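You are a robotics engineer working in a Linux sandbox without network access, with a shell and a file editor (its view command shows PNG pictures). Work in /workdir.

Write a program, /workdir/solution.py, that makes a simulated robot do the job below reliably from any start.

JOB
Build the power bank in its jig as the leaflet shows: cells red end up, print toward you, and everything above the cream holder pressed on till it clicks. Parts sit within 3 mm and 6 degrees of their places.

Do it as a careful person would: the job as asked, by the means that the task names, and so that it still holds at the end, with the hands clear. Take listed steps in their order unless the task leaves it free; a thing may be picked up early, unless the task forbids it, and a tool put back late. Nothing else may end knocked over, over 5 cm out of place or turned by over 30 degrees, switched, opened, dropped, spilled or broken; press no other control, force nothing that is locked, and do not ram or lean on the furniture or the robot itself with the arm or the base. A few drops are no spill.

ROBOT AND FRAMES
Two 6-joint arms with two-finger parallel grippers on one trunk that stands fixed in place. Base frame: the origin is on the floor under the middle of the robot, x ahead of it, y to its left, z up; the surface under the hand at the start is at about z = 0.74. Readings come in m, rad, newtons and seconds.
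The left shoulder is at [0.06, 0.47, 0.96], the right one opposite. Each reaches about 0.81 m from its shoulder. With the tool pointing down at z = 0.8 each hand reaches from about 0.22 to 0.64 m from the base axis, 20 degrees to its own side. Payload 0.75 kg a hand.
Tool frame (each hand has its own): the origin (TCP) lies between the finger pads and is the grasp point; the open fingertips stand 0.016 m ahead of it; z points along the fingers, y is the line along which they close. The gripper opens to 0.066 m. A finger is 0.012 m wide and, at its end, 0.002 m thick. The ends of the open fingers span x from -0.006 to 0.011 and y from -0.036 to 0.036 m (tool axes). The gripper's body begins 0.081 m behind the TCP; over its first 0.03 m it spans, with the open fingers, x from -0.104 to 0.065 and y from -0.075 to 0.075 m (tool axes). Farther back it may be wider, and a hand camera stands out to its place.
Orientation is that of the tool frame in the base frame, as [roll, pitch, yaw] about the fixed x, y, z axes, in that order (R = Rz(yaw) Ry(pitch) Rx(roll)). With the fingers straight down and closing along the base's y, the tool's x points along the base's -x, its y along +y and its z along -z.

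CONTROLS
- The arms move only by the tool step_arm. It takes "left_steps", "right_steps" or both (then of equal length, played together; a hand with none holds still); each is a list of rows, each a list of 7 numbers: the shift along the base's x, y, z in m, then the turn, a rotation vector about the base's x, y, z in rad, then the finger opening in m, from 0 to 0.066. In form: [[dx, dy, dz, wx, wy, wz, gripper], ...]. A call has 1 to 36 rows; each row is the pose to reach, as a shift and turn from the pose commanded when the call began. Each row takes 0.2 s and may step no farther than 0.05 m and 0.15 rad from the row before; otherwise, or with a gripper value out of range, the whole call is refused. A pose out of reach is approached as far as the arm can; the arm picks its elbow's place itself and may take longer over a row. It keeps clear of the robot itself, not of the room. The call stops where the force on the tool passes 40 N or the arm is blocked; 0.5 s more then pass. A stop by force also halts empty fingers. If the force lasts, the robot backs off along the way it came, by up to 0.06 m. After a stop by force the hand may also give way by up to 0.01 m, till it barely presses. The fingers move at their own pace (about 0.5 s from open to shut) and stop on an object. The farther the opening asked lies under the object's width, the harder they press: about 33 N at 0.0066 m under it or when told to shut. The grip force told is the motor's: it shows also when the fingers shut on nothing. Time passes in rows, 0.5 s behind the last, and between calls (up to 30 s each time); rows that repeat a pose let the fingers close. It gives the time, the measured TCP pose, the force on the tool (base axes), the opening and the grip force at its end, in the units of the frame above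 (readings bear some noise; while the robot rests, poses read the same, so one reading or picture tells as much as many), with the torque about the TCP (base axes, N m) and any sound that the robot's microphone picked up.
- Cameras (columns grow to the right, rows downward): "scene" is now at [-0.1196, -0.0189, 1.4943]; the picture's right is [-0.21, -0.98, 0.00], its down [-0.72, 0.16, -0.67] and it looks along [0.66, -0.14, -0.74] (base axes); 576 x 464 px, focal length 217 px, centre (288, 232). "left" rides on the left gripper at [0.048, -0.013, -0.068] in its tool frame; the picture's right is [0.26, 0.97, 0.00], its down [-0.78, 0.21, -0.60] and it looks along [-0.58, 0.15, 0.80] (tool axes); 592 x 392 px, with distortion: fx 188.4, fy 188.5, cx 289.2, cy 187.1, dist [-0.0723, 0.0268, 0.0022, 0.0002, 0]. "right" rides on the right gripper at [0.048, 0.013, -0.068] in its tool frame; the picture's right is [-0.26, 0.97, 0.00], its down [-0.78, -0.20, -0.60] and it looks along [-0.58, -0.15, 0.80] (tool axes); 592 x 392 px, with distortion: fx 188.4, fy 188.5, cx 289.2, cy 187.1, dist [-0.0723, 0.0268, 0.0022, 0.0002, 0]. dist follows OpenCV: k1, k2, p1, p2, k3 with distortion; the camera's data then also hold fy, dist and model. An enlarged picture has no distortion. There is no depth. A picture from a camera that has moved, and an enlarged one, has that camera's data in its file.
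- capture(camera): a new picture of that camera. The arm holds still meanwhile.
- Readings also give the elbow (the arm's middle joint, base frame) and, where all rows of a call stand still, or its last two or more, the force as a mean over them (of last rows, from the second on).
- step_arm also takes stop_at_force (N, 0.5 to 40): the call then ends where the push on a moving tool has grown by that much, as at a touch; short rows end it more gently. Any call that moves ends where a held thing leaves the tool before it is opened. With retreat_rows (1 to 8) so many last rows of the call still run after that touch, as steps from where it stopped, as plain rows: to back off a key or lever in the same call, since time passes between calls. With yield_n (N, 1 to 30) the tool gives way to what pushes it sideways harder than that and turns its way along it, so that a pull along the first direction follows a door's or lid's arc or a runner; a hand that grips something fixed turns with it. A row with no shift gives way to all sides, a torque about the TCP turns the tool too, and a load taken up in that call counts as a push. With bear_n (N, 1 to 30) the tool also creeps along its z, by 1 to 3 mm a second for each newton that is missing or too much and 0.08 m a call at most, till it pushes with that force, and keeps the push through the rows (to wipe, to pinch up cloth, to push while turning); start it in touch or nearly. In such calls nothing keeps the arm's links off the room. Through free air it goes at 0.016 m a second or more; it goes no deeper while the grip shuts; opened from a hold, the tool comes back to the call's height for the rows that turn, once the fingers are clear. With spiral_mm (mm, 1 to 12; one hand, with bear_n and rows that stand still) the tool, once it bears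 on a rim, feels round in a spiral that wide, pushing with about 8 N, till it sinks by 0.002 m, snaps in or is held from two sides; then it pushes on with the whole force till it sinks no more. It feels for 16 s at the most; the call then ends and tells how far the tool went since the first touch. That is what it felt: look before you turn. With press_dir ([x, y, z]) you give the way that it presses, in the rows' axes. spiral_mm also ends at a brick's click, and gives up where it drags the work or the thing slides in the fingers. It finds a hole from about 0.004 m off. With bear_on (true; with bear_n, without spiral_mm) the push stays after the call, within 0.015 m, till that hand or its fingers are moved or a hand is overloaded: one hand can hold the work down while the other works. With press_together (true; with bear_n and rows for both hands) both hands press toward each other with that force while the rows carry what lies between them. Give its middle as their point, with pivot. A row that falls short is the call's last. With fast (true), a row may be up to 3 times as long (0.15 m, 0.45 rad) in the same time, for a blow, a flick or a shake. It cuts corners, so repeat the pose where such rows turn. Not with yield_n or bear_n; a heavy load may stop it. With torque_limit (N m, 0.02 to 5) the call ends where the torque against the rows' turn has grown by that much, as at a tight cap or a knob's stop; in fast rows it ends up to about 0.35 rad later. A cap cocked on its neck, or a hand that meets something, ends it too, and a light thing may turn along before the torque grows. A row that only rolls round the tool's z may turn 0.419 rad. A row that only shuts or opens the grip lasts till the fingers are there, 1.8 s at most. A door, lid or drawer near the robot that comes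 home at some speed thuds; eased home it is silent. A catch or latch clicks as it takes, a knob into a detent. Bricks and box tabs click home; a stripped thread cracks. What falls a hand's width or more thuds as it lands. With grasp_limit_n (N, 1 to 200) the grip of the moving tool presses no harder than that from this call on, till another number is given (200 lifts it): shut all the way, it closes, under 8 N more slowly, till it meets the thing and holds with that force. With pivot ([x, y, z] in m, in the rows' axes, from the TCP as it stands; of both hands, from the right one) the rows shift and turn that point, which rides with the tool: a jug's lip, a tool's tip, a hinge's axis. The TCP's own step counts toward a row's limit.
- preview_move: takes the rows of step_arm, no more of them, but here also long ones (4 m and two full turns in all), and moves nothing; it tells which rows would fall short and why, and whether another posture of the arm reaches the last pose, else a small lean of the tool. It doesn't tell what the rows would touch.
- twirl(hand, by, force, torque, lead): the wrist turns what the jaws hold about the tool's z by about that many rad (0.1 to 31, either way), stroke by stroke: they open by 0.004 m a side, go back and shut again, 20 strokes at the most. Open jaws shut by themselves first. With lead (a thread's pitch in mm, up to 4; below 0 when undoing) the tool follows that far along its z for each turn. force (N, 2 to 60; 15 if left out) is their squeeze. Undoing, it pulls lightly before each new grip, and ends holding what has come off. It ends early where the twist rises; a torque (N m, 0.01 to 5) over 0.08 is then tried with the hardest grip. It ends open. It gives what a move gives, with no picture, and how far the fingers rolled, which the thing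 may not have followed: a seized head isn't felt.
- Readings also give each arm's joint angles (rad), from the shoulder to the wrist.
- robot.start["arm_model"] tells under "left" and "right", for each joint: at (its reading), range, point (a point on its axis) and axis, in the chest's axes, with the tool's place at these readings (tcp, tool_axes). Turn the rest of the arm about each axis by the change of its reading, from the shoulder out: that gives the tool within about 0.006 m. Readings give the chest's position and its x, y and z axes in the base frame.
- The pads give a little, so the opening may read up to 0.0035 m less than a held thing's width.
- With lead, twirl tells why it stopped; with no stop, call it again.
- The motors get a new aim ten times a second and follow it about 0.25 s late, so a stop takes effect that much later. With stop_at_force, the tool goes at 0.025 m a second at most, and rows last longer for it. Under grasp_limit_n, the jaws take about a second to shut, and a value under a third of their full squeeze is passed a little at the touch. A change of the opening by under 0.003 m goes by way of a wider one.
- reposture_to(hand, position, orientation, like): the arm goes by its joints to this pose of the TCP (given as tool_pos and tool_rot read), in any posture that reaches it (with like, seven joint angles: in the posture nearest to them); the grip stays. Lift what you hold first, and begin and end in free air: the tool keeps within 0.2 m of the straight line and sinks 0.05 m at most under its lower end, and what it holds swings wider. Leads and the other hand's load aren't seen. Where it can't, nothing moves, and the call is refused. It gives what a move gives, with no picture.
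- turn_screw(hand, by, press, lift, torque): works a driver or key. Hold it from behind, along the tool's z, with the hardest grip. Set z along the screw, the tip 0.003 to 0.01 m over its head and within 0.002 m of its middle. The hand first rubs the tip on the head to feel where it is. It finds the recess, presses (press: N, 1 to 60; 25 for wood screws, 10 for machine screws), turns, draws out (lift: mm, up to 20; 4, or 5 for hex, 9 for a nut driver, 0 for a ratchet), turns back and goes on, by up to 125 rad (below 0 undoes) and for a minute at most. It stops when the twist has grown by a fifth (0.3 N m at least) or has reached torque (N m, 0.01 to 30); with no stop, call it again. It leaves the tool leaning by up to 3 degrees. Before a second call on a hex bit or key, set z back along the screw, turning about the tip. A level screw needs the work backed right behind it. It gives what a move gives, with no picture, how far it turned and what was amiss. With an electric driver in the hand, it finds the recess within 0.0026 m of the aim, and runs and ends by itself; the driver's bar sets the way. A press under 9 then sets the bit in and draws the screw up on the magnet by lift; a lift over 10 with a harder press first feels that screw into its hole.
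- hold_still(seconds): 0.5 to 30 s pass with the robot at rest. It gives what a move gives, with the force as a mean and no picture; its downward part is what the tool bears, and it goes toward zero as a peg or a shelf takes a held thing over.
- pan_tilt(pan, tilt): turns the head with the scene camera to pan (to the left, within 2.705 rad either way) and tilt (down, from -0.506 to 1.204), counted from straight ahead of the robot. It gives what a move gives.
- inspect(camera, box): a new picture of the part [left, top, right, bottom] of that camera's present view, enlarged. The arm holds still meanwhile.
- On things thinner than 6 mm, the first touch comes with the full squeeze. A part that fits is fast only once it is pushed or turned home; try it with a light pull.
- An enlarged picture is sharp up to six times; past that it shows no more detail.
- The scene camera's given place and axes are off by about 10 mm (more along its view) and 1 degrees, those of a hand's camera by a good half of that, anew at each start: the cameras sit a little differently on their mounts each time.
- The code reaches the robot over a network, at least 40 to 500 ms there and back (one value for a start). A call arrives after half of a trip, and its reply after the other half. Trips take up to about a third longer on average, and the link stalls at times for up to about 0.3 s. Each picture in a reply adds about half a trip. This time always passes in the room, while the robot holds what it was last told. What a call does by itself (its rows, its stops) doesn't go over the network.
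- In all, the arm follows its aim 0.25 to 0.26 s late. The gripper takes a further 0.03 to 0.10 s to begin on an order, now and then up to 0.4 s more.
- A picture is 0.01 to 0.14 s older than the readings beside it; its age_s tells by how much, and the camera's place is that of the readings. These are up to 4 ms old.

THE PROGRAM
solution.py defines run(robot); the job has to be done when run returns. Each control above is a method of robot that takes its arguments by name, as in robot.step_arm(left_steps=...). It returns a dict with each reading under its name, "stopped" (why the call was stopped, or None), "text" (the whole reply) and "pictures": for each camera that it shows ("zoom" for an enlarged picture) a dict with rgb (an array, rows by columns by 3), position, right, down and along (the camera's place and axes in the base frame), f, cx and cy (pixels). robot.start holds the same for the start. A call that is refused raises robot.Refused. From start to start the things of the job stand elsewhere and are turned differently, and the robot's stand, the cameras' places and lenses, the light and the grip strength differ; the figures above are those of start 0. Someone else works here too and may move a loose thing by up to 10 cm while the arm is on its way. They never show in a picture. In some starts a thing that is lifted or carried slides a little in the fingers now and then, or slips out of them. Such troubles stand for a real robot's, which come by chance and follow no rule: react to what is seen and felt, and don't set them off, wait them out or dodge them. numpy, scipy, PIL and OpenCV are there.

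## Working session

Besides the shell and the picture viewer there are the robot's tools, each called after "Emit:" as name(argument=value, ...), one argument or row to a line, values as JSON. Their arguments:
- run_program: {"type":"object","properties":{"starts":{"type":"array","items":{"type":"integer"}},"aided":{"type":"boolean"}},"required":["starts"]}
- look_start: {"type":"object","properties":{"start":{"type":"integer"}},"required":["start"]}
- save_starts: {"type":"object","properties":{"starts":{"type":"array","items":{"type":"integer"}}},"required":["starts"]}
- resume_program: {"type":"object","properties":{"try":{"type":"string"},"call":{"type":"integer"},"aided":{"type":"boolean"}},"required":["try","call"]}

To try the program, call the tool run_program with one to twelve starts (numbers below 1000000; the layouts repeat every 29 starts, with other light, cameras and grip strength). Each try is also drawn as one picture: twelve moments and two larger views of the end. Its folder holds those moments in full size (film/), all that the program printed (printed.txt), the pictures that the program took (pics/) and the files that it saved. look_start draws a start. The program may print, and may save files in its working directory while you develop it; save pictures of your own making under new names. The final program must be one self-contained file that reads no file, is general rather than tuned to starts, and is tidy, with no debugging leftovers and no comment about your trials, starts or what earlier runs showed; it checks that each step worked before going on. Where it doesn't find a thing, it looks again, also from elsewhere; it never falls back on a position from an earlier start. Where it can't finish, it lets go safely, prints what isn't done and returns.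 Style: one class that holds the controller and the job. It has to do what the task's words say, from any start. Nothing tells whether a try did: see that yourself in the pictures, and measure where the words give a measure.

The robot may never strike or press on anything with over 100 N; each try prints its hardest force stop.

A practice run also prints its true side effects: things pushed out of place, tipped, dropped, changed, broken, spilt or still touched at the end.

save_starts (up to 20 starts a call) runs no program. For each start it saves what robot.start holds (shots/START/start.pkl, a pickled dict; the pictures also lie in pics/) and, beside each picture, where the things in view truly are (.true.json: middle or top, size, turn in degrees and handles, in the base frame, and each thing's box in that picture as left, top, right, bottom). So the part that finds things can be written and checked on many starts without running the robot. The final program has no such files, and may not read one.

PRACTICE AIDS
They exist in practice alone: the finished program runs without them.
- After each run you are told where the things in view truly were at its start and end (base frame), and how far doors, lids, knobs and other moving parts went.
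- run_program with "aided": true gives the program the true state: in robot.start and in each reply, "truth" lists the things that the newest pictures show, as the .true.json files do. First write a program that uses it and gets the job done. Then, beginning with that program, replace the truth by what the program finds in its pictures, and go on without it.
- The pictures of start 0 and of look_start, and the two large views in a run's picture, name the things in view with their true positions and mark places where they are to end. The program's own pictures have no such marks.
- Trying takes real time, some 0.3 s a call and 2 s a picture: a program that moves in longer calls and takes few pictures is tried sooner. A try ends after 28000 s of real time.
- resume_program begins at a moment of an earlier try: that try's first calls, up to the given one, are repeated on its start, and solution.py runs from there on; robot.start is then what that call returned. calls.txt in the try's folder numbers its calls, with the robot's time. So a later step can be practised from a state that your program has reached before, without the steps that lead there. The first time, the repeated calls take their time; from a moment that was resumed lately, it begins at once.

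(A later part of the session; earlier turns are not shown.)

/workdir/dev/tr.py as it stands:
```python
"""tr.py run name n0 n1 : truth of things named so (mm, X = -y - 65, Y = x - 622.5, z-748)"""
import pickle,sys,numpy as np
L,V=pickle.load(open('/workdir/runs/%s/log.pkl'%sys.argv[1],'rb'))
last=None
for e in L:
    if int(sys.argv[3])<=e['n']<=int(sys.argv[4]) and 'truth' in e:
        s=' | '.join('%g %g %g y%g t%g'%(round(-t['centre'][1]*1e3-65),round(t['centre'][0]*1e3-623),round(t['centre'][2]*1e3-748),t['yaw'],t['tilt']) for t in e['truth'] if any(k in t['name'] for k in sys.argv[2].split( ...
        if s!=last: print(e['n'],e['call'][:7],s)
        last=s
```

```bash
cd /workdir/runs; for s in 7 4 2; do echo "--- $s"; awk '/^==/{print $2,$3,$4,$5; f=1} /stack right/&&f{print "      ",$0; f=0}' 034_start$s/log.txt | paste - - | cut -c1-120; done; echo; awk '/== board/,0' 034_start10/log.txt | cut -c1-170 | head -230
```

```text
--- 7
cell [-39. 22. 4.]	          90 stack right 0.65/9 [-0.   0.3 -0.3] [ 0. -0. -0.] sd [0.3 0.3 0.9] [5. 5. 5.]
cell [-13. 22. 4.]	          141 stack right 0.86/51 [-0.1  0.8  1.6] [-0. -0.  2.] sd [0.3 0.2 0.5] [3. 4. 4.]
cell [13. 22. 4.]	          197 stack right 0.86/63 [-0.   0.5 -0.2] [ 5.  0. -5.] sd [0.3 0.2 0.5] [3. 4. 3.]
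cell [-39. -22. 4.]	          246 stack right 0.67/138 [-0.8 -0.8 -1.3] [-3. -0.  2.] sd [0.1 0.2 0.4] [3. 3. 3.]
cell [39. 22. 4.]	          297 stack right 0.70/42 [-0.5 -0.4  1.2] [-6.  0. -2.] sd [0.2 0.2 0.4] [3. 4. 2.]
cell [-13. -22. 4.]	          346 stack right 0.76/117 [-0.8 -0.  -1.1] [-6.  2. -3.] sd [0.2 0.1 0.4] [3. 3. 2.]
cell [ 13. -22.	          399 stack right 0.77/134 [-0.7  0.2  0.2] [-5. -1. -4.] sd [0.1 0.1 0.3] [2. 3. 2.]
cell [ 39. -22.	          447 stack right 0.64/213 [-0.3 -0.4 -0.9] [-4. -1. -1.] sd [0.2 0.2 0.4] [3. 2. 2.]
holder [ 0. 0.	          497 stack right 0.00/0 [0. 0. 0.] [0. 0. 0.] sd [1.2 1.2 1.2] [5. 5. 5.]
rail [ 0. 22.	          682 stack right 0.67/515 [-0.6  1.6 -1.6] [-1.  1.  2.] sd [0.3 0.3 0.4] [4. 3. 2.]
rail [ 0. -22.	          746 stack right 0.50/337 [-1.2  0.4 -0.4] [-1.  2. -8.] sd [0.3 0.3 0.4] [5. 4. 3.]
--- 4
cell [-39. 22. 4.]	          86 stack right 0.77/9 [-1.  -0.5 -0.1] [ 0. -0. -0.] sd [0.2 0.3 1.2] [5. 5. 5.]
cell [-13. 22. 4.]	          143 stack right 0.81/257 [-1.2 -0.6  0. ] [-3.  2.  0.] sd [0.2 0.2 0.2] [3. 3. 2.]
cell [13. 22. 4.]	          195 stack right 0.87/38 [-0.4 -0.5  0.4] [-5.  0.  4.] sd [0.2 0.3 0.7] [3. 4. 4.]
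cell [-39. -22. 4.]	cell [39. 22. 4.]
          287 stack right 0.80/48 [-0.1  0.1 -0.2] [ 6. -4. -5.] sd [0.2 0.2 0.4] [3. 3. 2.]	cell [-13. -22. 4.]
          338 stack right 0.71/104 [-0.3 -0.1 -1.3] [-7.  1. -3.] sd [0.1 0.1 0.4] [3. 3. 2.]	cell [ 13. -22.
          391 stack right 0.72/110 [-0.8 -0.4 -1. ] [-5. -1. -4.] sd [0.1 0.1 0.4] [2. 3. 2.]	cell [ 39. -22.
          440 stack right 0.57/421 [-1.9  0.3  0.3] [-1.  0.  0.] sd [0.3 0.2 0.3] [3. 3. 2.]	holder [ 0. 0.
          492 stack right 0.00/0 [0. 0. 0.] [0. 0. 0.] sd [1.2 1.2 1.2] [5. 5. 5.]	rail [ 0. 22.
          672 stack right 0.77/501 [-0.6  1.  -0.4] [-2.  2.  0.] sd [0.3 0.3 0.3] [4. 3. 2.]	
--- 2
cell [-39. 22. 4.]	          92 stack right 0.88/14 [ 1.  -0.2 -0. ] [ 0.  0. -0.] sd [0.2 0.2 1.2] [5. 5. 4.]
cell [-13. 22. 4.]	          120 stack right 0.82/61 [ 0.4 -0.8  0.6] [-6.  3. -2.] sd [0.1 0.1 0.4] [3. 4. 4.]
cell [13. 22. 4.]	          169 stack right 0.75/39 [ 0.1 -1.1  0.7] [-1. -2. -7.] sd [0.2 0.1 0.6] [3. 4. 3.]
cell [-39. -22. 4.]	cell [39. 22. 4.]
          256 stack right 0.75/311 [-0.3 -0.   0.5] [-3. -1. -0.] sd [0.2 0.2 0.2] [4. 2. 3.]	cell [-13. -22. 4.]
          302 stack right 0.79/127 [ 0.3 -0.5  0. ] [-6.  2.  1.] sd [0.1 0.1 0.3] [2. 3. 2.]	cell [ 13. -22.
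          352 stack right 0.66/276 [-0.2 -0.4 -0.9] [-1. -1.  4.] sd [0.1 0.2 0.3] [3. 3. 2.]	cell [ 39. -22.
          399 stack right 0.76/117 [ 0.2 -0.9  0.1] [-6. -3.  0.] sd [0.1 0.1 0.4] [2. 2. 2.]	holder [ 0. 0.
          445 stack right 0.00/0 [0. 0. 0.] [0. 0. 0.] sd [1.2 1.2 1.2] [5. 5. 5.]	rail [ 0. 22.
          584 stack right 0.70/531 [-0.4  1.7  0.3] [0. 1. 1.] sd [0.3 0.3 0.4] [4. 3. 2.]	rail [ 0. -22.
          639 stack right 0.70/378 [-0.2  1.2 -0.3] [-0.  2. -3.] sd [0.3 0.3 0.3] [4. 3. 2.]	

== board [ 0.  0. 66.] call 241 real 682
   gone plug 0.44
     scene white 0.90 [  32. -106.   10.] 1.60 plug
     scene white 0.41 [ 195. -274.   10.] 0.00 
     scene white 0.39 [ 216. -264.   10.] 0.00 
     scene white 0.27 [ 156. -274.   10.] 0.00 
     scene white 0.26 [ 175. -266.   10.] 0.00 
     scene white 0.23 [ 178. -286.   10.] 0.00 
     scene white 0.22 [320.  58.  10.] 0.71 display
   doubt plug 1.60 [  20. -105.    3.] plug 1.71
   examined board 1.29 [ 0.3 -0.1 -0.2 -7.8 -9.6  1.6] tilt 1
  chart [0.9 5.4]
  pick 8.6 right [ 3.  -0.  15.5] 0.007
   258 far 0.02/246 [ 0.3 -2.   1.3] [-11.   5.  -6.] sd [1.7 1.5 2. ] [38. 40. 34.]
Snag: the board is not where it was.
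   gone board -0.52
     scene green 0.24 [ 212. -103.   10.] 1.15 board
     scene green 0.11 [220. -45.  10.] 1.16 board
     scene green 0.09 [ 200. -160.   10.] 1.14 board
   doubt board 1.16 [214. -99.   1.] board 1.24
   examined board 1.18 [ 0.   0.2 -0.1  1.2  2.6  1.9] tilt 29
  chart [0.9 5.4]
  pick 8.6 right [ 3.518  0.    15.568] 0.007
   275 far 0.80/344 [ 0.4  0.5 -0.3] [ 4. -2.  4.] sd [0.4 0.4 0.5] [4. 8. 3.]
   277 near 0.77/389 [ 0.2  0.  -0.1] [ 1. -2. -1.] sd [0.3 0.3 0.3] [3. 6. 3.]
   278 at  [-0.5 -0.5  0.1] [-1. -2.  7.] 
   opening 6.3 for 7.0
   281 in hand 0.79/268 [-1.1  0.   0.1] [  5. -12.   0.] sd [0.3 0.3 0.3] [5. 7. 5.]
  move right pass 8.4
REFUSED reposture_to it found no way there; nothing moved
REFUSED reposture_to it found no way there; nothing moved
   287 in hand 0.76/274 [2.4 0.2 5.5] [-11.  19.   1.] sd [0.4 0.3 0.2] [3. 7. 7.]
   291 far 0.72/97 [-1.5 -0.4  0.8] [ 2.  3. -7.] sd [0.6 0.2 0.2] [3. 9. 9.]
   293 near 0.78/112 [-0.2  0.1  0. ] [ 0. -3.  2.] sd [0.4 0.1 0.2] [2. 6. 6.]
   296 at  [-0.2  0.4 -1. ] [-3. -3.  4.] 
   opening 26.0 for 27.0
   300 in hand 0.83/108 [0.  0.1 0.3] [ -7. -13.  -2.] sd [0.4 0.1 0.3] [3. 7. 7.]
  move left pass 4.4
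   306 in hand 0.83/107 [-0.8  0.5 -0.3] [ 2. -0.  3.] sd [0.5 0.2 0.1] [2. 9. 6.]
   309 far 0.83/398 [-1.4  0.2  0.5] [  1. -11.   7.] sd [0.5 0.1 0.4] [ 4. 11.  4.]
   311 near 0.85/357 [-0.1  0.1 -0.1] [-0.  1. -1.] sd [0.4 0.1 0.2] [3. 7. 3.]
   316 at  [2.2 1.4 1.8] [  5. -10.  -1.] 
   opening 53.1 for 54.4
   320 in hand 0.84/314 [-0.8 -0.2  0.3] [ 8. -1.  6.] sd [0.4 0.1 0.3] [3. 8. 4.]
  move right seat 0.8
   lowest 0.0 [5.3 5.6 6.  6.3 6.3 6.7 7.1 7.4 7.8]
   326 stack right 0.74/222 [ 0.3 -0.4 -1.1] [-1. -3.  2.] sd [0.2 0.2 0.3] [3. 3. 2.]
   326   thing 0.80/317 [-0.2 -0.1 -0.3] [ 2.  2. -0.] sd [0.2 0.3 0.4] [8. 5. 3.]
  SOUND 328 heard snap
   peck 328 [0. 0.] 0.3 [-1.8  0.2 11.5] [ 0.  -0.5  0.9] [-30.  -7.  -1.] [11.1, 12.5, -4.8]
   331 stack right 0.81/264 [-0.   0.   0.6] [-1. -0.  3.] sd [0.1 0.3 0.3] [3. 2. 2.]
   331   thing 0.84/369 [-0.1  0.3  0.2] [10.  4.  0.] sd [0.1 0.4 0.5] [9. 5. 4.]
   seated 0.84 [-0.1  0.3  0.2 10.   4.4  0. ]
== display [24.  0. 75.] call 331 real 911
   examined display 1.27 [-0.2 -0.1 -0.   1.5  9.6  1.6] tilt 1
   blues [ 0.72 -0.01]
  chart [ 8.2 11.4]
  pick 9.9 right [-0. -0. 12.] 0.018000000000000002
   341 far 0.93/113 [ 0.8  0.5 -0.3] [12. 21.  6.] sd [0.4 0.2 0.9] [15. 11.  6.]
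   343 near 0.94/113 [ 0.1 -0.1  0. ] [-0.  2. -0.] sd [0.3 0.2 0.6] [12.  9.  5.]
   344 at  [ 0.3 -0.3  1.2] [ 2.  4. -8.] 
   opening 16.7 for 18.0
   347 in hand 0.90/102 [ 1.  -0.2  0.6] [ 4.  6. -2.] sd [0.3 0.3 0.7] [20. 13.  6.]
  move right seat 8.8
   lowest 0.0 [4.2 4.6 5.  5.4 5.7 6.  6.4 6.8 7.2]
   351 stack right 0.81/184 [-0.3  0.4  0.1] [-2. -1.  8.] sd [0.3 0.2 0.3] [3. 4. 2.]
   351   thing 0.91/105 [-0.4 -0.1 -0.2] [ 1. -3.  1.] sd [0.2 0.2 0.6] [12.  9.  5.]
   peck 356 [0. 0.] 2.4 [-2.9  1.3  7.6] [ 1.5 -1.3  6.5] [-24.  -7.  -6.] [16.3, 5.7, 0.0]
   358 stack right 0.78/198 [-0.3  0.5  0.3] [-0. -1.  4.] sd [0.3 0.2 0.3] [3. 4. 2.]
   358   thing 0.91/105 [-0.4 -0.3  0.3] [-0. -0.  1.] sd [0.2 0.2 0.6] [12.  9.  5.]
  SOUND 363 heard snap
   peck 363 [0.  0.2] 3.8 [ 0.3 -0.6 18.5] [-0.  -1.3  0.3] [-30. -14.  -1.] [17.3, 5.7, -1.4]
   366 stack right 0.76/294 [ 1.1 -0.4  0. ] [-3.  0. -6.] sd [0.4 0.3 0.3] [3. 4. 2.]
   366   thing 0.98/108 [ 0.1 -0.   0.3] [1. 5. 2.] sd [0.3 0.2 0.8] [14. 10.  6.]
   seated 0.98 [ 0.1 -0.   0.3  0.8  5.2  2.2]
== shell [0. 0. 4.] call 366 real 989
   examined shell 1.13 [   -0.1    -0.2     0.2     4.6   264.  -3129.8] tilt 5
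   contrast 0.811 374
  chart [0.8 4.1]
  pick 1.9 right [ -1.414 -36.5    77.586] 0.003
   378 far 0.88/146 [-0.4  0.4 -0.4] [-5. 10.  0.] sd [0.2 0.1 0.3] [2. 3. 2.]
   380 near 0.88/143 [-0.  -0.2  0. ] [-1. -0. -0.] sd [0.2 0.1 0.2] [2. 2. 1.]
   382 at  [-0.7  0.3  0.5] [-1.  1. -5.] 
   opening 2.5 for 3.0
   385 in hand 0.88/118 [0.1 0.1 1.1] [-0.  6. -0.] sd [0.2 0.2 0.2] [3. 3. 2.]
  move right seat 1.7
   lowest 0.0 [1.9 2.7 3.1 3.6 4.6 5.6 6.6 7.6 8.6]
   389 stack right 0.56/377 [ 0.   0.2 -0.2] [-1. -1.  1.] sd [0.5 0.4 0.8] [4. 4. 4.]
   389   thing 0.82/118 [-0.4 -0.4 -0.2] [-1.  2.  1.] sd [0.3 0.3 0.6] [5. 5. 4.]
   peck 394 [0. 0.] 5.4 [-5.7  0.5 59.4] [-2.   0.6 48.7] [-8. -2. -2.] [-6.3, -3.6, 0.2]
   sunk [-2.   0.5 29.3] [-5. -1. -4.] [5.0, 2.9, 2.3]
   396 stack right 0.64/394 [ 0.2 -0.4  0.2] [-1.  1. -1.] sd [0.4 0.4 0.6] [4. 4. 3.]
   396   thing 0.87/94 [-0.6 -0.5  0.1] [-5.  1.  4.] sd [0.4 0.4 0.5] [6. 6. 4.]
   peck 400 [0. 0.] 0.7 [-1.8 -0.  22.5] [ 0.1  0.2 10.6] [ 3.  2. -3.] [-4.1, -2.1, 2.9]
   sunk [0.7 0.6 1. ] [ 2.  5. -2.] [-7.9, -4.0, 2.4]
   404 stack right 0.75/511 [ 0.2 -0.2  0.4] [-1.  2. -5.] sd [0.4 0.3 0.4] [4. 4. 2.]
   404   thing 0.89/100 [-0.3 -0.2  0.4] [-0.  6.  1.] sd [0.4 0.4 0.5] [5. 6. 4.]
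   seated 0.89 [-0.3 -0.2  0.9 -0.4  6.3  1.1]
   press tilt 25 roll 0 touch [-0.3  0.7  0.9]
  SOUND 415 heard snap
    F 3 [-0.1  0.9 -0.4] [-3.9, -1.6, 6.3]
   418 stack right 0.74/437 [-1.2  0.7  0.5] [-0.  0. -0.] sd [0.2 0.4 0.3] [4. 3. 3.]
   418   thing 0.67/244 [ 0.1  0.3 -0.5] [ 0. -5. -9.] sd [0.3 0.4 0.4] [4. 4. 4.]
   seated 0.67 [ 0.1  0.3 -0.5  0.1 -5.3 -8.5]
== lid [ 0.  0. 87.] call 418 real 1082
   examined lid 1.67 [-1.7 -2.2  2.  -4.4 -0.9 -0.4] tilt 0
  chart [0.7 6.4]
  pick 7.0 right [ 0.518 19.2   14.068] 0.011
   429 far 0.78/274 [-1.2  0.2  0.1] [-7. -2.  0.] sd [0.2 0.1 0.3] [7. 4. 2.]
   431 near 0.77/255 [ 0.1 -0.1 -0.1] [-1. -0. -0.] sd [0.1 0.1 0.2] [5. 3. 2.]
   437 at  [-0.7 -1.3 -0.5] [ 0. -1.  3.] 
   opening 9.0 for 11.0
   440 in hand 0.56/165 [-1.4 -1.9 -3.1] [ 55. -11. -24.] sd [0.2 0.2 0.3] [6. 4. 3.]
  move right rest 6.2
   446 down  [-4.2  4.4  8.6] [15. 10.  1.] 
  pick 5.7 right [ 0.    19.907 15.293] 0.055
   451 far 0.76/298 [ 2.9 -0.2  6.6] [ 90. -10.  47.] sd [0.2 0.1 0.1] [3. 4. 4.]
   453 near 0.73/295 [ 0.1 -0.   0.2] [0. 0. 0.] sd [0.2 0.1 0.1] [3. 3. 4.]
   456 at  [-0.4 -0.  -0.1] [ 5.  1. -4.] 
   opening 54.8 for 55.0
   459 in hand 0.69/283 [-1.1  0.1 -0.1] [-10.   2.  -4.] sd [0.2 0.2 0.1] [3. 4. 4.]
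  move right seat 5.5
   lowest 0.0 [ 8.3  8.7  9.   9.4  9.8 10.2 10.5 10.9 11.3]
REFUSED reposture_to it found no way there; nothing moved
   464 stack right 0.78/104 [-0.4  1.8  0.7] [-0.  4. -3.] sd [0.4 0.3 0.3] [3. 4. 3.]
   464   thing 0.74/285 [-0.1  0.2  0.2] [ 2. -1.  0.] sd [0.2 0.3 0.3] [5. 4. 4.]
   peck 469 [0. 0.] 3.2 [ 0.1 -0.6 15.4] [ 0.6 -0.8  1.4] [-7. -5.  2.] [12.5, 11.9, 1.1]
   sunk [ 0.4 -0.7  1.2] [ 3. -3.  2.] [13.5, 13.2, -0.5]
   473 stack right 0.80/55 [0.3 0.2 0.6] [-3. -2.  0.] sd [0.9 0.7 0.6] [3. 3. 3.]
   473   thing 0.74/277 [ 0.3 -0.5  0.2] [ 2. -4. -7.] sd [0.5 0.4 0.4] [5. 5. 6.]
   seated 0.74 [ 0.3 -0.5  0.8  2.3 -3.9 -6.7]
   press tilt 33 roll 0 touch [-0.   0.6  0.4]
    F 3 [-0.4  1.1  0.1] [-7.9, -6.3, 6.9]
    F 6 [-0.4  1.1 -0.1] [4.0, 3.1, 10.4]
    F 9 [-0.4  1.3 -0.2] [3.7, 2.4, 13.1]
  SOUND 487 heard snap
    F 12 [-0.2  0.7 -1.1] [10.6, 7.5, 15.6]
    F 15 [ 0.   0.5 -1.3] [1.1, 2.4, 15.7]
    F 18 [ 0.3  0.  -1.6] [15.4, 11.3, 20.2]
   492 stack right 0.67/88 [-0.2 -0.9 -0.7] [-3. -2. -1.] sd [0.3 0.2 0.3] [2. 4. 3.]
   492   thing 0.72/255 [ 0.1 -0.2  0.3] [-2.  1. -2.] sd [0.2 0.3 0.4] [6. 5. 4.]
   seated 0.72 [ 0.1 -0.2  0.3 -1.7  0.7 -2.3]
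== button [42.  0. 82.] call 492 real 1203
   examined button 1.61 [ -0.2  -0.2  -0.1 -15.2   0.2   4.9] tilt 3
   contrast 0.008 498
  chart [5.8 9.1]
  pick 6.1 right [-0.866 -0.5    8.268] 0.01
   501 far 0.87/17 [ 0.1 -0.7 -1.2] [-35.  21.   0.] sd [0.2 0.2 1.7] [15. 19. 40.]
   503 near 0.95/17 [ 0.   0.1 -0.2] [1. 1. 0.] sd [0.2 0.2 1.2] [10. 14. 40.]
   504 at  [ 1.  -0.6 -0.1] [-3.  6. -1.] 
   opening 8.8 for 10.0
   507 in hand 0.85/12 [ 0.3 -0.  -0.2] [-2. -2. -0.] sd [0.7 0.6 1.1] [46. 54. 35.]
  move right seat 7.3
   lowest 0.008 [-2.4 -2.  -2.  -1.5 -1.4 -1.  -1.   0.   1. ]
   510 stack right 0.80/74 [ 0.9 -1.1 -0.2] [ 0.  1. -2.] sd [0.4 0.5 0.3] [5. 5. 2.]
   510   thing 0.80/11 [ 0.6  0.2 -0.1] [-0.  1.  0.] sd [0.3 0.3 0.7] [15. 15. 15.]
   peck 515 [0. 0.] 1.9 [-1.3  1.3 18.5] [ 0.8  0.6 11.1] [-14. -10.  -4.] [12.3, 7.7, 1.1]
   517 stack right 0.87/78 [ 0.1 -0.4  0. ] [-0.  0. -0.] sd [0.4 0.5 0.3] [5. 5. 2.]
   517   thing 0.81/11 [-0.2 -0.3  0. ] [ 1. -0. -0.] sd [0.3 0.3 0.7] [15. 15. 15.]
   peck 522 [ 0.  -0.2] 2.3 [-3.6 -0.2 15.7] [ 1.9  0.3 11. ] [-12.  -9.  -4.] [12.4, 6.8, 2.2]
   peck 528 [-0.2 -0.5] 2.3 [-3.7 -0.3 14.3] [ 0.5 -0.4  7.5] [-16. -13.  -6.] [13.1, 9.0, -0.6]
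   531 stack right 0.81/120 [-0.1 -0.  -0.2] [-0.  0. -0.] sd [0.4 0.5 0.3] [5. 5. 3.]
   531   thing 0.90/14 [-0.1  0.2  2. ] [-4.  2.  0.] sd [0.5 0.4 1.8] [26. 27. 30.]
   seated 0.90 [-0.1  0.2  5.  -4.4  2.4  0. ]
   press tilt 25 roll 0 touch [-1.7  1.6  0.4]
  SOUND 541 heard snap
    F 3 [-0.5  0.6 -0.7] [7.8, 5.3, 10.6]
   544 stack right 0.75/148 [-1.5  1.9  0.9] [-1. -4.  2.] sd [0.2 0.5 0.2] [5. 2. 2.]
   544   thing 0.83/20 [-0.2 -0.   2.8] [0. 1. 1.] sd [0.3 0.6 0.7] [28. 24. 30.]
   seated 0.83 [-0.2 -0.   2.8  0.4  1.5  0.7]
== plug [-37.   0.  84.] call 544 real 1313
   examined plug 1.62 [ 0.2  0.9 -0.6 -1.9 15.6 12.2] tilt 2
  chart [2.  6.7]
  pick 4.7 right [-0.    -0.707 15.793] 0.016
   553 far 0.90/58 [-0.7 -1.6  1. ] [32. 23. 14.] sd [0.2 0.5 1. ] [6. 8. 9.]
   555 near 0.88/58 [-0.   0.1 -0. ] [-1.  2. -2.] sd [0.1 0.3 0.7] [5. 5. 6.]
   556 at  [ 0.1 -0.2  0.7] [-1. -3.  6.] 
   opening 15.1 for 16.0
   559 in hand 0.84/47 [-0.8  0.3  0.7] [ 15. -18.   9.] sd [0.1 0.3 0.8] [8. 9. 9.]
  move right seat 4.8
   lowest 0.0 [2.5 3.  3.5 4.  4.5 5.  5.5 6.  6.5]
   567 stack right 0.78/63 [ 0.3 -0.2 -0.4] [-0.  0. -1.] sd [0.4 0.5 0.4] [5. 4. 3.]
   567   thing 0.85/47 [-0.1  0.3  0.1] [10. -0.  1.] sd [0.2 0.3 0.6] [ 7. 10.  8.]
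   568 stack left 0.73/209 [-0.5  0.3 -0.1] [-2. -4. -3.] sd [0.5 0.2 0.2] [2. 3. 2.]
   568   thing 0.71/36 [ 0.1 -0.1  0. ] [-2. -3.  1.] sd [0.2 0.1 0.2] [7. 9. 7.]
   jab 576 [0. 0.] 1.3 [ 0.8 -0.  11.1] [ 1.5 -0.8  7.5] [ 9. -1.  5.]
    F 4 [ 1.3 -0.8  3.9] [-9. 19. -1.] [8.0, 7.8, 5.7]
  SOUND 578 heard snap
    F 7 [-0.3 -0.3 -0.2] [-29.  37. -10.] [11.1, 11.3, 8.9]
   581 stack right 0.84/91 [ 0.3 -0.4  0.7] [1. 0. 1.] sd [0.4 0.5 0.4] [5. 4. 2.]
   581   thing 0.88/42 [ 0.3 -0.2  0.3] [28.  8.  3.] sd [0.4 0.4 0.9] [15. 19. 12.]
   seated 0.88 [ 0.3 -0.2  0.3 27.8  7.7  3.4]
== plug [ 3.  0. 84.] call 581 real 1407
   examined plug 1.56 [   1.2   -8.8    3.4 -585.4 1699.9 2125.6] tilt 82
  chart [1.6 6.2]
  pick 3.9 right [-0.    -0.866 16.   ] 0.016
   592 far 0.80/62 [ 0.5 -0.9  2.4] [-59.  -6. -22.] sd [0.1 0.8 0.8] [ 9. 12.  7.]
   594 near 0.71/62 [ 0.2  0.1 -0.3] [-4. -5.  2.] sd [0.1 0.6 0.5] [ 7. 10.  6.]
   600 at  [ 0.6 -0.  -1.8] [ 1.  2. -0.] 
   opening 14.9 for 16.0
   603 in hand 0.87/51 [-0.9 -0.1 -0.9] [ 40. -24.  -1.] sd [0.1 0.7 0.4] [ 7. 12. 10.]
  move right seat 1.9
   lowest 0.0005 [0.4 0.9 1.4 1.9 2.4 2.9 3.4 3.9 4.4]
   611 stack right 0.65/83 [ 1.3 -0.6 -0.5] [-2. -4.  7.] sd [0.4 0.4 0.2] [4. 4. 3.]
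   611   thing 0.88/51 [-0.8  0.1 -0. ] [ 2.  2. -1.] sd [0.2 0.3 0.5] [8. 8. 9.]
   612 stack left 0.72/123 [-0.6 -1.2  1.1] [-0. -0.  1.] sd [0.6 0.5 0.3] [5. 3. 2.]
   612   thing 0.57/23 [-0.   0.3 -0.4] [-2.  1.  0.] sd [0.2 0.1 0.3] [7. 8. 9.]
   jab 619 [0. 0.] 0.3 [0.6 0.  8.3] [ 0.9 -0.   8.3] [ 1. -2.  1.]
    F 4 [-0.2 -0.6  4.7] [-18.  22. -16.] [-6.0, -6.3, 6.5]
    F 7 [ 0.  -0.3  3.6] [-25.  39. -23.] [0.9, -0.5, 10.7]
   624 stack right 0.73/93 [ 0.5 -0.5  0.3] [ 1.  2. -3.] sd [0.4 0.4 0.2] [4. 4. 3.]
   624   thing 0.95/33 [ 0.3 -0.1  0. ] [-3. -1. -1.] sd [0.3 0.4 0.6] [12. 13. 10.]
   625 stack left 0.69/120 [ 1.  -0.4  0.3] [1. 2. 2.] sd [0.5 0.4 0.3] [4. 2. 2.]
   625   thing 0.73/12 [-0.2  0.6 -0.8] [-1. -1. -1.] sd [0.3 0.2 0.3] [10. 13.  8.]
   jab 632 [0.  0.2] 0.7 [0.5 0.6 8.9] [0.2 0.  4.7] [-6.  7. -6.]
  SOUND 633 heard snap
    F 4 [-0.3  0.5  3. ] [-20.  26. -17.] [-2.5, -1.9, 6.3]
   636 stack right 0.43/110 [-0.1  0.4  1.2] [ 0. -2.  3.] sd [0.4 0.6 0.4] [5. 4. 4.]
   636   thing 0.94/34 [-0.6 -0.5  2.2] [ -9.   5. -30.] sd [0.4 0.5 0.8] [16. 19. 16.]
   seated 0.94 [ -0.6  -0.5   2.2  -8.9   5.1 -30. ]
== plug [-17.   0.  84.] call 636 real 1541
   examined plug 1.76 [ 0.1 -0.5  0.7  2.5 -5.3  4.9] tilt 87
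  chart [12.3 16.8]
  pick 19.4 right [ 0.088 -0.281 21.27 ] 0.016
   647 far 0.89/62 [-0.4 -0.3 -0.5] [-19. -23. -14.] sd [0.6 0.1 0.9] [13.  9.  6.]
   649 near 0.90/69 [-0.1 -0.2  0.1] [-2. -3. -2.] sd [0.5 0.1 0.6] [10.  7.  5.]
   654 at  [1.3 5.3 7.2] [ 15.   9. -15.] 
   opening 0.0 for 16.0
Snag: the fingers missed the plug.
   examined plug 1.72 [ 0.3  1.5 -1.  11.4 19.2  7.3] tilt 87
```

```bash
cd /workdir/runs; awk '/== plug \[-17/,0' 034_start10/log.txt | cut -c1-150 | tail -n +10 | grep -vE "REFUSED|  thing" | head -150
```

```text
   examined plug 1.72 [ 0.3  1.5 -1.  11.4 19.2  7.3] tilt 87
  chart [12.3 16.8]
  pick 22.7 right [ 0.  -1.  16.5] 0.016
   668 far 0.81/73 [-0.2 -1.5  0.9] [-21.   0.   5.] sd [0.4 0.1 1. ] [17. 12.  6.]
   670 near 0.83/81 [-0.2  0.2  0.2] [-2.  1.  1.] sd [0.3 0.1 0.6] [12.  9.  5.]
   677 at  [-1.7  1.1  3.6] [ 8.  4. -1.] 
   opening 14.7 for 16.0
   680 in hand 0.88/58 [-0.1 -0.7 -1.1] [11. 45. 25.] sd [0.4 0.1 0.7] [22. 12.  8.]
  move right rest 19.7
   684 down  [ 0.6 -1.3  0.2] [-2. -4. -2.] 
  pick 16.6 right [ 0.    -1.777 21.2  ] 0.016
   689 far 0.83/62 [-1.1  0.1 -0.4] [ 56. -31.   2.] sd [0.6 0.4 0.8] [11. 11.  7.]
   691 near 0.88/73 [-0.1  0.   0.1] [ 1. -1. -0.] sd [0.4 0.3 0.6] [9. 8. 5.]
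   692 at  [ 1.  -0.5 -0.6] [-2. -1. -3.] 
   opening 14.7 for 16.0
   695 in hand 0.74/48 [-2.   1.9 -0.3] [  3. -13. -66.] sd [0.6 0.4 0.6] [17. 16. 12.]
  move right seat 13.1
   lowest 0.004 [-2.  -1.5 -1.3 -0.8 -0.7 -0.7 -0.7 -0.6 -0.1]
   701 stack right 0.50/69 [-0.2  2.2  1.5] [ 1.  4. -4.] sd [0.4 0.6 0.3] [5. 5. 5.]
   702 stack left 0.50/198 [0.9 3.1 1.1] [-6.  7. -9.] sd [0.6 0.4 0.3] [4. 3. 3.]
   jab 710 [0. 0.] 1.4 [ 0.1 -0.2  7.5] [0.7 0.8 7. ] [-1.  4.  1.]
    F 4 [-0.2  0.9  4.2] [-18.  25. -13.] [-2.5, -3.7, 7.5]
    F 7 [-0.5  0.8  3.2] [-28.  41. -22.] [7.7, 6.9, 10.5]
   715 stack right 0.67/45 [ 0.3 -0.8  1. ] [ 0. -0. -1.] sd [0.4 0.5 0.3] [5. 4. 4.]
   716 stack left 0.61/151 [-0.2  0.1 -1.1] [-6.  4. -6.] sd [0.6 0.4 0.3] [4. 4. 4.]
   jab 724 [ 0.  -0.2] 1.5 [ 0.7 -0.7  9. ] [2.9 1.5 7.1] [ 8. -7.  6.]
    F 4 [1.3 5.  2.8] [-12.   9.   2.] [-1.2, 0.0, 8.8]
  SOUND 726 heard pop, pop
   728 stack right 0.27/134 [-2.6 -0.5 -2.3] [ 0. -1.  0.] sd [0.4 0.6 0.4] [5. 4. 4.]
   seated 0.42 [0.  0.  1.4 0.  0.  0. ]
   731 stack left 0.33/277 [-0.6 -0.8 -1.3] [-1.  1. -3.] sd [0.9 0.4 0.3] [4. 4. 3.]
   seated 0.67 [ -0.1  -0.7   3.2 -13.1 -13.3 -23.1]
   press tilt 41 roll 0 touch [-0.6  1.   2.1]
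  SOUND 740 heard snap, snap
    F 3 [ 0.9  1.6 -0.6] [-2.2, -1.1, 7.4]
    F 6 [ 1.2  1.3 -1. ] [-2.8, -2.4, 11.0]
    F 9 [ 1.1  1.1 -1. ] [3.7, 2.4, 12.7]
    F 12 [ 1.6  0.6 -0.9] [7.3, 5.3, 15.3]
   746 stack right 0.28/231 [-2.8 -0.4 -0.2] [-0. -2.  1.] sd [0.4 0.7 0.4] [5. 4. 4.]
   seated 0.78 [ -1.4  -0.8   4.   31.4  44.7 -46.7]
   747 stack right 0.31/231 [-2.8 -0.9  0.1] [-0.  1. -2.] sd [0.4 0.6 0.3] [5. 4. 4.]
   seated 0.79 [ -1.4  -0.8   4.2  31.8  41.6 -48.6]
   press tilt 33 roll 0 touch [-1.5  3.2  3.1]
    F 3 [-1.6  3.7  2.8] [4.2, 3.0, 8.0]
    F 6 [-2.   2.8  2.5] [-1.0, 0.7, 10.3]
    F 9 [-1.8  2.8  2.4] [12.5, 10.5, 13.4]
    F 12 [-0.8  2.1  2.3] [4.2, 3.7, 13.9]
   762 stack right 0.24/242 [-3.  -1.1 -0.5] [-0.  1. -2.] sd [0.5 0.6 0.4] [5. 4. 4.]
   seated 0.69 [ -1.3  -0.9   4.3  31.   18.  -50.8]
   press tilt 33 roll 0 touch [1.6 4.2 3.1]
    F 3 [1.7 5.1 2.6] [8.6, 5.5, 9.8]
    F 6 [2.  4.8 2.5] [3.4, 2.7, 10.7]
  SOUND 771 heard pop
    F 9 [2.3 3.5 1.5] [1.5, 1.6, 11.5]
    F 12 [2.8 3.1 1.3] [-0.1, 0.7, 14.8]
   775 stack right 0.32/235 [-3.8 -2.5  2.5] [1. 0. 1.] sd [0.5 0.6 0.3] [5. 4. 4.]
   seated 0.64 [ -0.8  -1.    5.6  30.8  48.9 -45.6]
   778 stack left 0.30/268 [-0.  -1.5 -0.3] [-2.  1. -3.] sd [0.7 0.4 0.3] [4. 4. 3.]
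   seated 0.58 [  0.1  -0.8   2.5  20.7   4.8 -22. ]
   press tilt 25 roll 0 touch [-1.7  2.4  5.3]
    F 3 [-1.7  2.4  5.1] [-5.0, -3.9, 10.2]
    F 6 [-1.5  1.4  5. ] [-5.6, -4.5, 10.8]
    F 9 [-1.6  1.6  4.9] [4.1, 1.8, 14.7]
    F 12 [-1.7 -0.1  4.7] [2.9, 0.2, 17.9]
   791 stack right 0.43/104 [-2.1 -0.8 -0. ] [ 0.  2. -3.] sd [0.4 0.8 0.5] [5. 4. 4.]
   seated 0.00 [0.  0.  1.2 0.  0.  0. ]
   794 stack left 0.34/279 [-1.1 -2.4 -0.7] [-0. -1. -1.] sd [0.7 0.4 0.3] [4. 4. 3.]
   seated 0.57 [  0.1  -0.9   2.1  22.5   4.2 -21.7]
   795 stack right 0.58/120 [-3.9 -1.4  1.9] [ 1. -2.  2.] sd [0.4 0.7 0.4] [5. 4. 4.]
   seated 0.57 [-0.  -0.   1.4  1.5 -1.2  2.6]
  SOUND 801 heard snap
   press tilt 41 roll 0 touch [-2.3  1.5  1.4]
    F 3 [-1.   0.6  0.9] [-5.5, -4.1, 6.4]
    F 6 [-0.8  0.3  0.4] [-6.2, -6.0, 7.9]
    F 9 [-1.   0.3  0.1] [9.9, 6.6, 12.8]
    F 12 [-0.9  0.1 -0.1] [8.4, 7.4, 15.3]
   808 stack right 0.57/204 [ 0.8 -1.4  0.8] [-0.  5. -5.] sd [0.3 0.5 0.2] [5. 3. 3.]
   seated 0.79 [ -0.1  -0.2   1.1  29.   66.  -34.2]
   press tilt 25 roll 0 touch [-0.8  3.5  2.6]
  SOUND 817 heard pop
    F 3 [0.7 3.8 0.2] [9.3, 4.6, 9.7]
    F 6 [ 0.9  3.  -0.4] [-3.6, -3.0, 7.2]
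    F 9 [ 1.3  3.1 -0.7] [10.7, 5.9, 12.7]
  SOUND 820 heard pop
    F 12 [ 2.5  2.9 -1.4] [9.1, 4.9, 13.5]
   823 stack right 0.42/199 [-0.7 -0.1  0.7] [-0.  3. -4.] sd [0.6 0.6 0.4] [5. 4. 4.]
   seated 0.84 [  0.2  -0.5   1.2  27.3  57.4 -32.1]
   press tilt 65 roll 270 touch [-0.5  0.6 -1. ]
    F 3 [-0.8  0.8 -1.4] [-5.1, -5.5, 8.0]
    F 6 [-1.2  0.5 -1.7] [-1.9, -2.3, 10.0]
    F 9 [-1.3  0.3 -1.7] [4.7, 3.3, 11.9]
  SOUND 834 heard snap
    F 12 [-0.5 -0.6 -2.8] [-0.4, -1.9, 16.7]
    F 15 [-0.5 -0.7 -2.9] [2.0, -1.1, 19.4]
    F 18 [-0.5 -0.6 -3. ] [1.4, -0.1, 24.1]
   839 stack right 0.47/150 [-1.4  0.8 -0. ] [-1. -1.  0.] sd [0.5 0.8 0.2] [4. 4. 5.]
   seated 0.73 [ 0.8  0.2 -0.7 15.8 49.4 -8.4]
   press tilt 41 roll 0 touch [-0.5  0.3 -0.7]
    F 3 [ 0.8  3.  -1.4] [4.9, 2.0, 6.0]
    F 6 [ 0.3  1.6 -1.5] [-3.2, -1.4, 6.4]
    F 9 [-0.5  0.7 -1.5] [0.7, 0.7, 11.3]
    F 12 [-0.   1.  -1.7] [8.8, 4.5, 12.9]
    F 15 [ 0.1 -0.3 -1.7] [-3.3, -1.3, 13.4]
    F 18 [ 0.2 -0.4 -1.9] [12.5, 8.6, 17.7]
   858 stack right 0.39/207 [ 0.8 -0.3 -1. ] [ 0.  4. -4.] sd [0.5 0.6 0.3] [5. 4. 4.]
   seated 0.89 [  0.6  -0.4   1.   32.1  62.  -30.4]
   859 stack right 0.39/198 [ 0.8 -0.3 -1. ] [ 0.  3. -4.] sd [0.5 0.6 0.3] [5. 4. 4.]
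   seated 0.91 [  0.6  -0.4   1.   34.2  55.3 -33.6]
   860 stack right 0.39/199 [ 0.8 -0.3 -1.1] [ 0.  4. -4.] sd [0.5 0.6 0.3] [5. 4. 4.]
   seated 0.89 [  0.6  -0.4   1.   32.   55.8 -33.8]
   861 stack right 0.40/199 [ 0.9 -0.3 -1.1] [ 0.  4. -4.] sd [0.5 0.6 0.3] [5. 4. 4.]
   seated 0.89 [  0.7  -0.4   1.   31.9  54.3 -32.8]
   862 stack right 0.40/197 [ 1.1 -0.4 -1. ] [ 0.  4. -4.] sd [0.5 0.6 0.3] [5. 4. 4.]
   seated 0.85 [  1.   -0.5   1.3  30.5  54.2 -20.9]
   press tilt 41 roll 0 touch [-0.7  1.4  1.1]
  SOUND 872 heard snap
    F 3 [-1.   0.6 -0.6] [2.7, 2.4, 7.7]
    F 6 [-1.2  0.3 -1. ] [-0.3, 0.7, 9.4]
    F 9 [-1.5 -0.1 -1.3] [2.4, 1.2, 12.3]
    F 12 [-1.5 -1.7 -1. ] [-2.7, -1.1, 14.0]
    F 15 [-1.  -1.2 -1.5] [7.4, 6.4, 16.0]
    F 18 [-0.8 -1.  -1.7] [8.4, 5.4, 19.3]
   880 stack right 0.54/214 [ 1.3 -1.  -0.6] [ 0.  2. -1.] sd [0.4 0.6 0.3] [5. 3. 4.]
   seated 0.87 [ 0.3 -0.4  0.  31.5 -2.4  9.9]
   881 stack right 0.55/211 [ 0.  -0.3  0.1] [ 0.  1. -1.] sd [0.4 0.6 0.3] [5. 4. 4.]
   seated 0.89 [ 0.4 -0.3 -0.  29.9 -3.5 11.4]
   press tilt 33 roll 0 touch [-1.8  2.2  1.7]
    F 3 [-0.7  2.1  0.8] [8.2, 4.6, 7.9]
    F 6 [-1.2  0.9  0.6] [3.6, 1.4, 10.3]
    F 9 [-1.2  0.7  0.6] [6.4, 5.1, 12.0]
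    F 12 [-1.1  0.1  0.5] [-2.9, -1.8, 13.1]
    F 15 [-0.9  0.   0.3] [-1.1, -0.3, 16.1]
    F 18 [-0.9 -0.4  0.3] [9.0, 6.6, 19.6]
   896 stack right 0.47/218 [-0.8  0.4 -1.2] [-0.  5. -6.] sd [0.5 0.6 0.4] [5. 4. 4.]
   seated 0.82 [ 0.4 -0.2  0.3 16.9 18.   9.6]
  SOUND 902 heard snap
   press tilt 33 roll 0 touch [1.5 2.7 2.2]
   905 stack right 0.52/204 [-0.3 -0.2 -0.3] [-0.  7. -8.] sd [0.6 0.6 0.3] [5. 4. 4.]
   seated 0.79 [ 0.4  0.2  0.5  9.6 10.3  7.6]
holder:73 rail:56 rail:66 board:90 display:35 shell:52 lid:74 button:52 plug:37 plug:55 plug:269 []
calls 908 pics 218 real 1977 s cpu 193
```

View /workdir/runs/034_start10/film.png

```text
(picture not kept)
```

```bash
cd /workdir/dev; ./py tr.py 034_start10 "shell,holder" 100 910 | awk '{$2=""; printf "%s;  ", $0} NR%2==0{print ""}' | awk 'NR%1==0' | cut -c1-200 | grep -v "^$" | head -90; ./py tr.py 034_start10 plug 560 745 | cut -c1-150
```

```text
100  56 -349 0 y-180 t0 | 173 -259 41 y-67 t5;  105  56 -348 1 y-180 t0 | 173 -259 41 y-67 t5;  
106  57 -349 65 y180 t0 | 173 -259 41 y-67 t5;  107  57 -349 66 y180 t0 | 173 -259 41 y-67 t5;  
108  6 -167 136 y-138 t20 | 173 -259 41 y-67 t5;  109  -1 0 98 y-90 t0 | 173 -259 41 y-67 t5;  
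110  0 -1 91 y-90 t0 | 173 -259 41 y-67 t5;  111  0 -1 90 y-90 t0 | 173 -259 41 y-67 t5;  
112  2 -3 77 y-90 t1 | 173 -259 41 y-67 t5;  113  0 -2 81 y-90 t0 | 173 -259 41 y-67 t5;  
114  0 -1 83 y-90 t0 | 173 -259 41 y-67 t5;  115  -1 -1 68 y-90 t0 | 173 -259 41 y-67 t5;  
116  -1 -1 64 y-90 t0 | 173 -259 41 y-67 t5;  158  -1 0 65 y-90 t10 | 173 -259 41 y-67 t5;  
159  -1 -1 64 y-90 t0 | 173 -259 41 y-67 t5;  162  -1 0 65 y-90 t10 | 173 -259 41 y-67 t5;  
164  -1 -1 64 y-90 t0 | 173 -259 41 y-67 t5;  172  -1 1 65 y-89 t1 | 173 -259 41 y-67 t5;  
174  -1 0 64 y-90 t0 | 173 -259 41 y-67 t5;  328  0 0 65 y-90 t1 | 173 -259 41 y-67 t5;  
329  -1 0 64 y-89 t0 | 173 -259 41 y-67 t5;  356  -1 1 65 y-89 t1 | 173 -259 41 y-67 t5;  
357  -1 0 64 y-89 t0 | 173 -259 41 y-67 t5;  364  0 0 64 y-90 t0 | 173 -259 41 y-67 t5;  
384  0 0 64 y-90 t0 | 173 -261 79 y-67 t4;  386  0 0 64 y-90 t0 | 90 -93 206 y-78 t10;  
387  0 0 64 y-90 t0 | 1 -1 155 y-90 t1;  388  0 0 64 y-90 t0 | 0 -1 120 y-90 t1;  
390  0 0 64 y-90 t0 | 0 -1 114 y-91 t1;  391  0 0 64 y-90 t0 | 0 -1 112 y-91 t1;  
392  0 0 64 y-90 t0 | 0 0 116 y-90 t1;  393  0 0 65 y-90 t0 | 2 -4 108 y-90 t1;  
394  0 0 64 y-90 t0 | 0 -1 97 y-90 t1;  395  0 0 64 y-90 t0 | 0 -1 78 y-90 t1;  
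397  0 0 64 y-90 t0 | 1 -2 72 y-90 t1;  398  0 -1 64 y-90 t0 | 0 -3 72 y-90 t1;  
399  0 -1 64 y-90 t0 | 0 -1 72 y-90 t1;  400  0 0 64 y-90 t0 | -1 0 59 y-90 t1;  
401  0 -1 64 y-90 t0 | -1 0 50 y-90 t1;  402  0 -1 64 y-90 t0 | -1 0 49 y-91 t0;  
403  0 -1 64 y-90 t0 | 0 0 49 y-90 t0;  414  0 -1 64 y-90 t0 | -1 0 49 y-90 t0;  
415  0 -1 64 y-90 t0 | 0 0 48 y-90 t0;  469  -1 0 65 y-90 t0 | -1 1 48 y-90 t0;  
470  -1 0 64 y-90 t0 | -1 1 48 y-90 t0;  488  0 0 64 y-90 t0 | 0 0 48 y-90 t0;  
490  0 -1 64 y-90 t0 | 0 0 48 y-90 t0;  522  0 0 64 y-90 t0 | 0 0 48 y-90 t0;  
529  0 -1 64 y-90 t0 | 0 0 48 y-90 t0;  541  0 0 64 y-90 t0 | 0 0 48 y-90 t0;  
571  0 -1 65 y-90 t0 | 0 -1 49 y-90 t0;  572  0 0 64 y-90 t0 | 0 0 48 y-90 t0;  
573  0 0 65 y-90 t0 | 0 0 48 y-90 t0;  575  0 0 64 y-90 t0 | 0 0 48 y-90 t0;  
576  0 0 65 y-90 t0 | 0 0 48 y-90 t0;  577  0 0 64 y-90 t0 | 0 0 48 y-90 t0;  
578  0 0 64 y-90 t0 | 0 -1 48 y-90 t0;  617  0 0 65 y-90 t0 | 0 0 48 y-90 t0;  
620  0 0 64 y-90 t0 | 0 0 48 y-90 t0;  621  0 0 64 y-90 t0 | 0 -1 48 y-90 t0;  
622  0 -1 65 y-90 t0 | 0 -1 48 y-90 t0;  625  0 -1 65 y-90 t0 | 0 -1 49 y-90 t0;  
626  1 -1 65 y-90 t1 | 1 -1 49 y-90 t1;  627  1 -1 67 y-90 t1 | 1 -1 50 y-90 t1;  
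628  1 -2 67 y-90 t1 | 1 -2 51 y-90 t1;  629  1 -2 68 y-90 t1 | 1 -1 52 y-90 t1;  
630  1 -2 71 y-94 t5 | 2 -3 55 y-94 t5;  631  1 -2 72 y-94 t5 | 2 -3 55 y-94 t5;  
632  1 -2 68 y-95 t3 | 1 -3 52 y-95 t3;  633  1 -3 68 y-95 t3 | 1 -3 52 y-95 t3;  
634  1 -2 68 y-95 t3 | 1 -3 52 y-95 t3;  650  0 -2 68 y-95 t3 | 1 -3 52 y-95 t3;  
652  1 -3 68 y-94 t2 | 1 -3 52 y-95 t2;  653  1 -3 68 y-94 t2 | 1 -3 52 y-94 t2;  
654  0 -2 68 y-94 t2 | 1 -3 52 y-94 t2;  655  1 -2 68 y-94 t1 | 1 -3 52 y-94 t1;  
656  0 -1 68 y-94 t3 | 0 -2 51 y-94 t3;  677  0 -1 68 y-94 t2 | 0 -2 51 y-94 t2;  
679  -1 0 68 y-94 t3 | 0 -1 51 y-94 t3;  703  -1 1 68 y-94 t4 | 0 0 52 y-94 t4;  
704  -1 -1 68 y-94 t3 | 0 -1 51 y-94 t3;  706  -1 0 68 y-94 t3 | 0 -1 52 y-94 t3;  
710  -1 -1 68 y-94 t3 | 0 -1 51 y-94 t3;  712  -1 -1 68 y-94 t3 | 0 -1 51 y-93 t3;  
713  -1 -1 68 y-93 t3 | 0 -1 51 y-93 t3;  714  -1 -1 68 y-93 t3 | 0 -1 52 y-93 t3;  
717  -1 -1 68 y-93 t3 | 0 -1 51 y-93 t3;  718  0 -1 68 y-94 t2 | 0 -1 52 y-93 t2;  
719  0 -1 68 y-93 t2 | 0 -1 52 y-93 t2;  720  -1 0 69 y-93 t2 | 0 -1 52 y-93 t2;  
721  -1 0 69 y-96 t1 | -2 0 53 y-96 t1;  722  -3 1 70 y-93 t4 | -4 0 54 y-93 t4;  
723  -6 1 68 y-93 t3 | -6 0 52 y-93 t3;  725  -7 -1 68 y-93 t1 | -7 -2 52 y-93 t1;  
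726  -8 -3 68 y-93 t0 | -7 -3 52 y-93 t0;  740  -8 -3 68 y-93 t0 | -8 -3 52 y-93 t0;  
741  -8 -3 68 y-93 t0 | -7 -2 52 y-93 t0;  742  -8 -3 68 y-93 t0 | -7 -3 52 y-93 t0;  
744  -7 -2 68 y-93 t1 | -7 -2 52 y-93 t1;  745  -8 -3 68 y-93 t0 | -7 -3 52 y-93 t0;  
755  -8 -2 68 y-93 t0 | -7 -2 52 y-93 t0;  756  -8 -2 68 y-93 t1 | -7 -2 52 y-93 t1;  
757  -8 -3 68 y-93 t0 | -7 -3 52 y-93 t0;  760  -6 -1 68 y-93 t2 | -6 -2 52 y-93 t2;  
761  -8 -3 68 y-93 t0 | -7 -3 52 y-93 t0;  767  -7 -3 68 y-94 t0 | -7 -3 52 y-94 t0;  
768  -6 0 68 y-94 t3 | -6 -1 52 y-94 t3;  769  -5 0 68 y-94 t3 | -5 0 52 y-94 t3;  
771  -5 0 68 y-94 t3 | -5 -1 52 y-94 t3;  773  -4 0 68 y-94 t3 | -5 -1 52 y-94 t3;  
774  -6 -3 68 y-94 t0 | -6 -3 52 y-94 t0;  786  -6 -4 68 y-94 t0 | -6 -4 52 y-94 t0;  
788  -6 -5 69 y-94 t2 | -6 -5 53 y-94 t2;  789  -6 -3 68 y-94 t0 | -6 -3 52 y-94 t0;  
805  -6 -4 68 y-94 t0 | -6 -3 52 y-94 t0;  816  -5 -2 68 y-94 t1 | -6 -3 52 y-94 t1;  
817  -6 -2 68 y-93 t2 | -5 -2 52 y-94 t2;  819  -5 -2 68 y-94 t2 | -5 -3 52 y-94 t2;  
821  -4 -2 68 y-94 t3 | -4 -2 52 y-94 t3;  822  -6 -5 68 y-94 t0 | -6 -4 52 y-94 t0;  
831  -6 -4 68 y-94 t0 | -6 -4 52 y-94 t0;  833  -6 -4 68 y-94 t0 | -6 -5 52 y-94 t0;  
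834  -6 -5 68 y-94 t0 | -6 -5 52 y-94 t0;  835  -6 -5 68 y-94 t0 | -5 -5 52 y-94 t0;  
837  -5 -4 68 y-94 t1 | -5 -4 52 y-94 t1;  838  -6 -5 68 y-94 t0 | -5 -5 52 y-94 t0;  
850  -5 -3 68 y-94 t2 | -5 -4 52 y-94 t2;  851  -5 -4 68 y-94 t1 | -5 -4 52 y-94 t1;  
852  -6 -5 68 y-94 t0 | -5 -5 52 y-94 t0;  853  -5 -5 68 y-94 t0 | -5 -5 52 y-94 t0;  
854  -6 -5 68 y-94 t0 | -5 -5 52 y-94 t0;  855  -5 -5 68 y-94 t0 | -5 -5 52 y-94 t0;  
856  -5 -6 68 y-94 t0 | -5 -6 52 y-94 t0;  871  -5 -5 68 y-94 t1 | -5 -5 52 y-94 t1;  
872  -5 -5 68 y-94 t0 | -5 -5 52 y-94 t0;  873  -5 -5 68 y-94 t0 | -5 -6 52 y-94 t0;  
874  -5 -6 68 y-94 t0 | -5 -6 52 y-94 t0;  875  -5 -6 68 y-94 t1 | -5 -6 52 y-94 t1;  
876  -5 -6 68 y-94 t0 | -5 -6 52 y-94 t0;  877  -5 -6 68 y-94 t0 | -4 -6 52 y-94 t0;  
878  -5 -6 68 y-94 t0 | -4 -6 52 y-95 t0;  879  -5 -6 68 y-95 t0 | -4 -6 52 y-95 t0;  
887  -5 -5 68 y-95 t1 | -4 -6 52 y-95 t1;  888  -4 -5 68 y-95 t1 | -4 -5 52 y-95 t1;  
889  -5 -6 68 y-95 t0 | -4 -6 52 y-95 t0;  892  -4 -6 68 y-95 t0 | -4 -6 52 y-95 t0;  
893  -4 -7 68 y-95 t0 | -4 -7 52 y-95 t0;  894  -3 -5 68 y-95 t2 | -3 -5 52 y-95 t2;  
895  -4 -7 68 y-95 t0 | -4 -6 52 y-95 t0;  902  -3 -4 68 y-95 t2 | -3 -5 52 y-95 t2;  
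904  -4 -7 68 y-95 t0 | -4 -6 52 y-95 t0;  
560 repostu 
```

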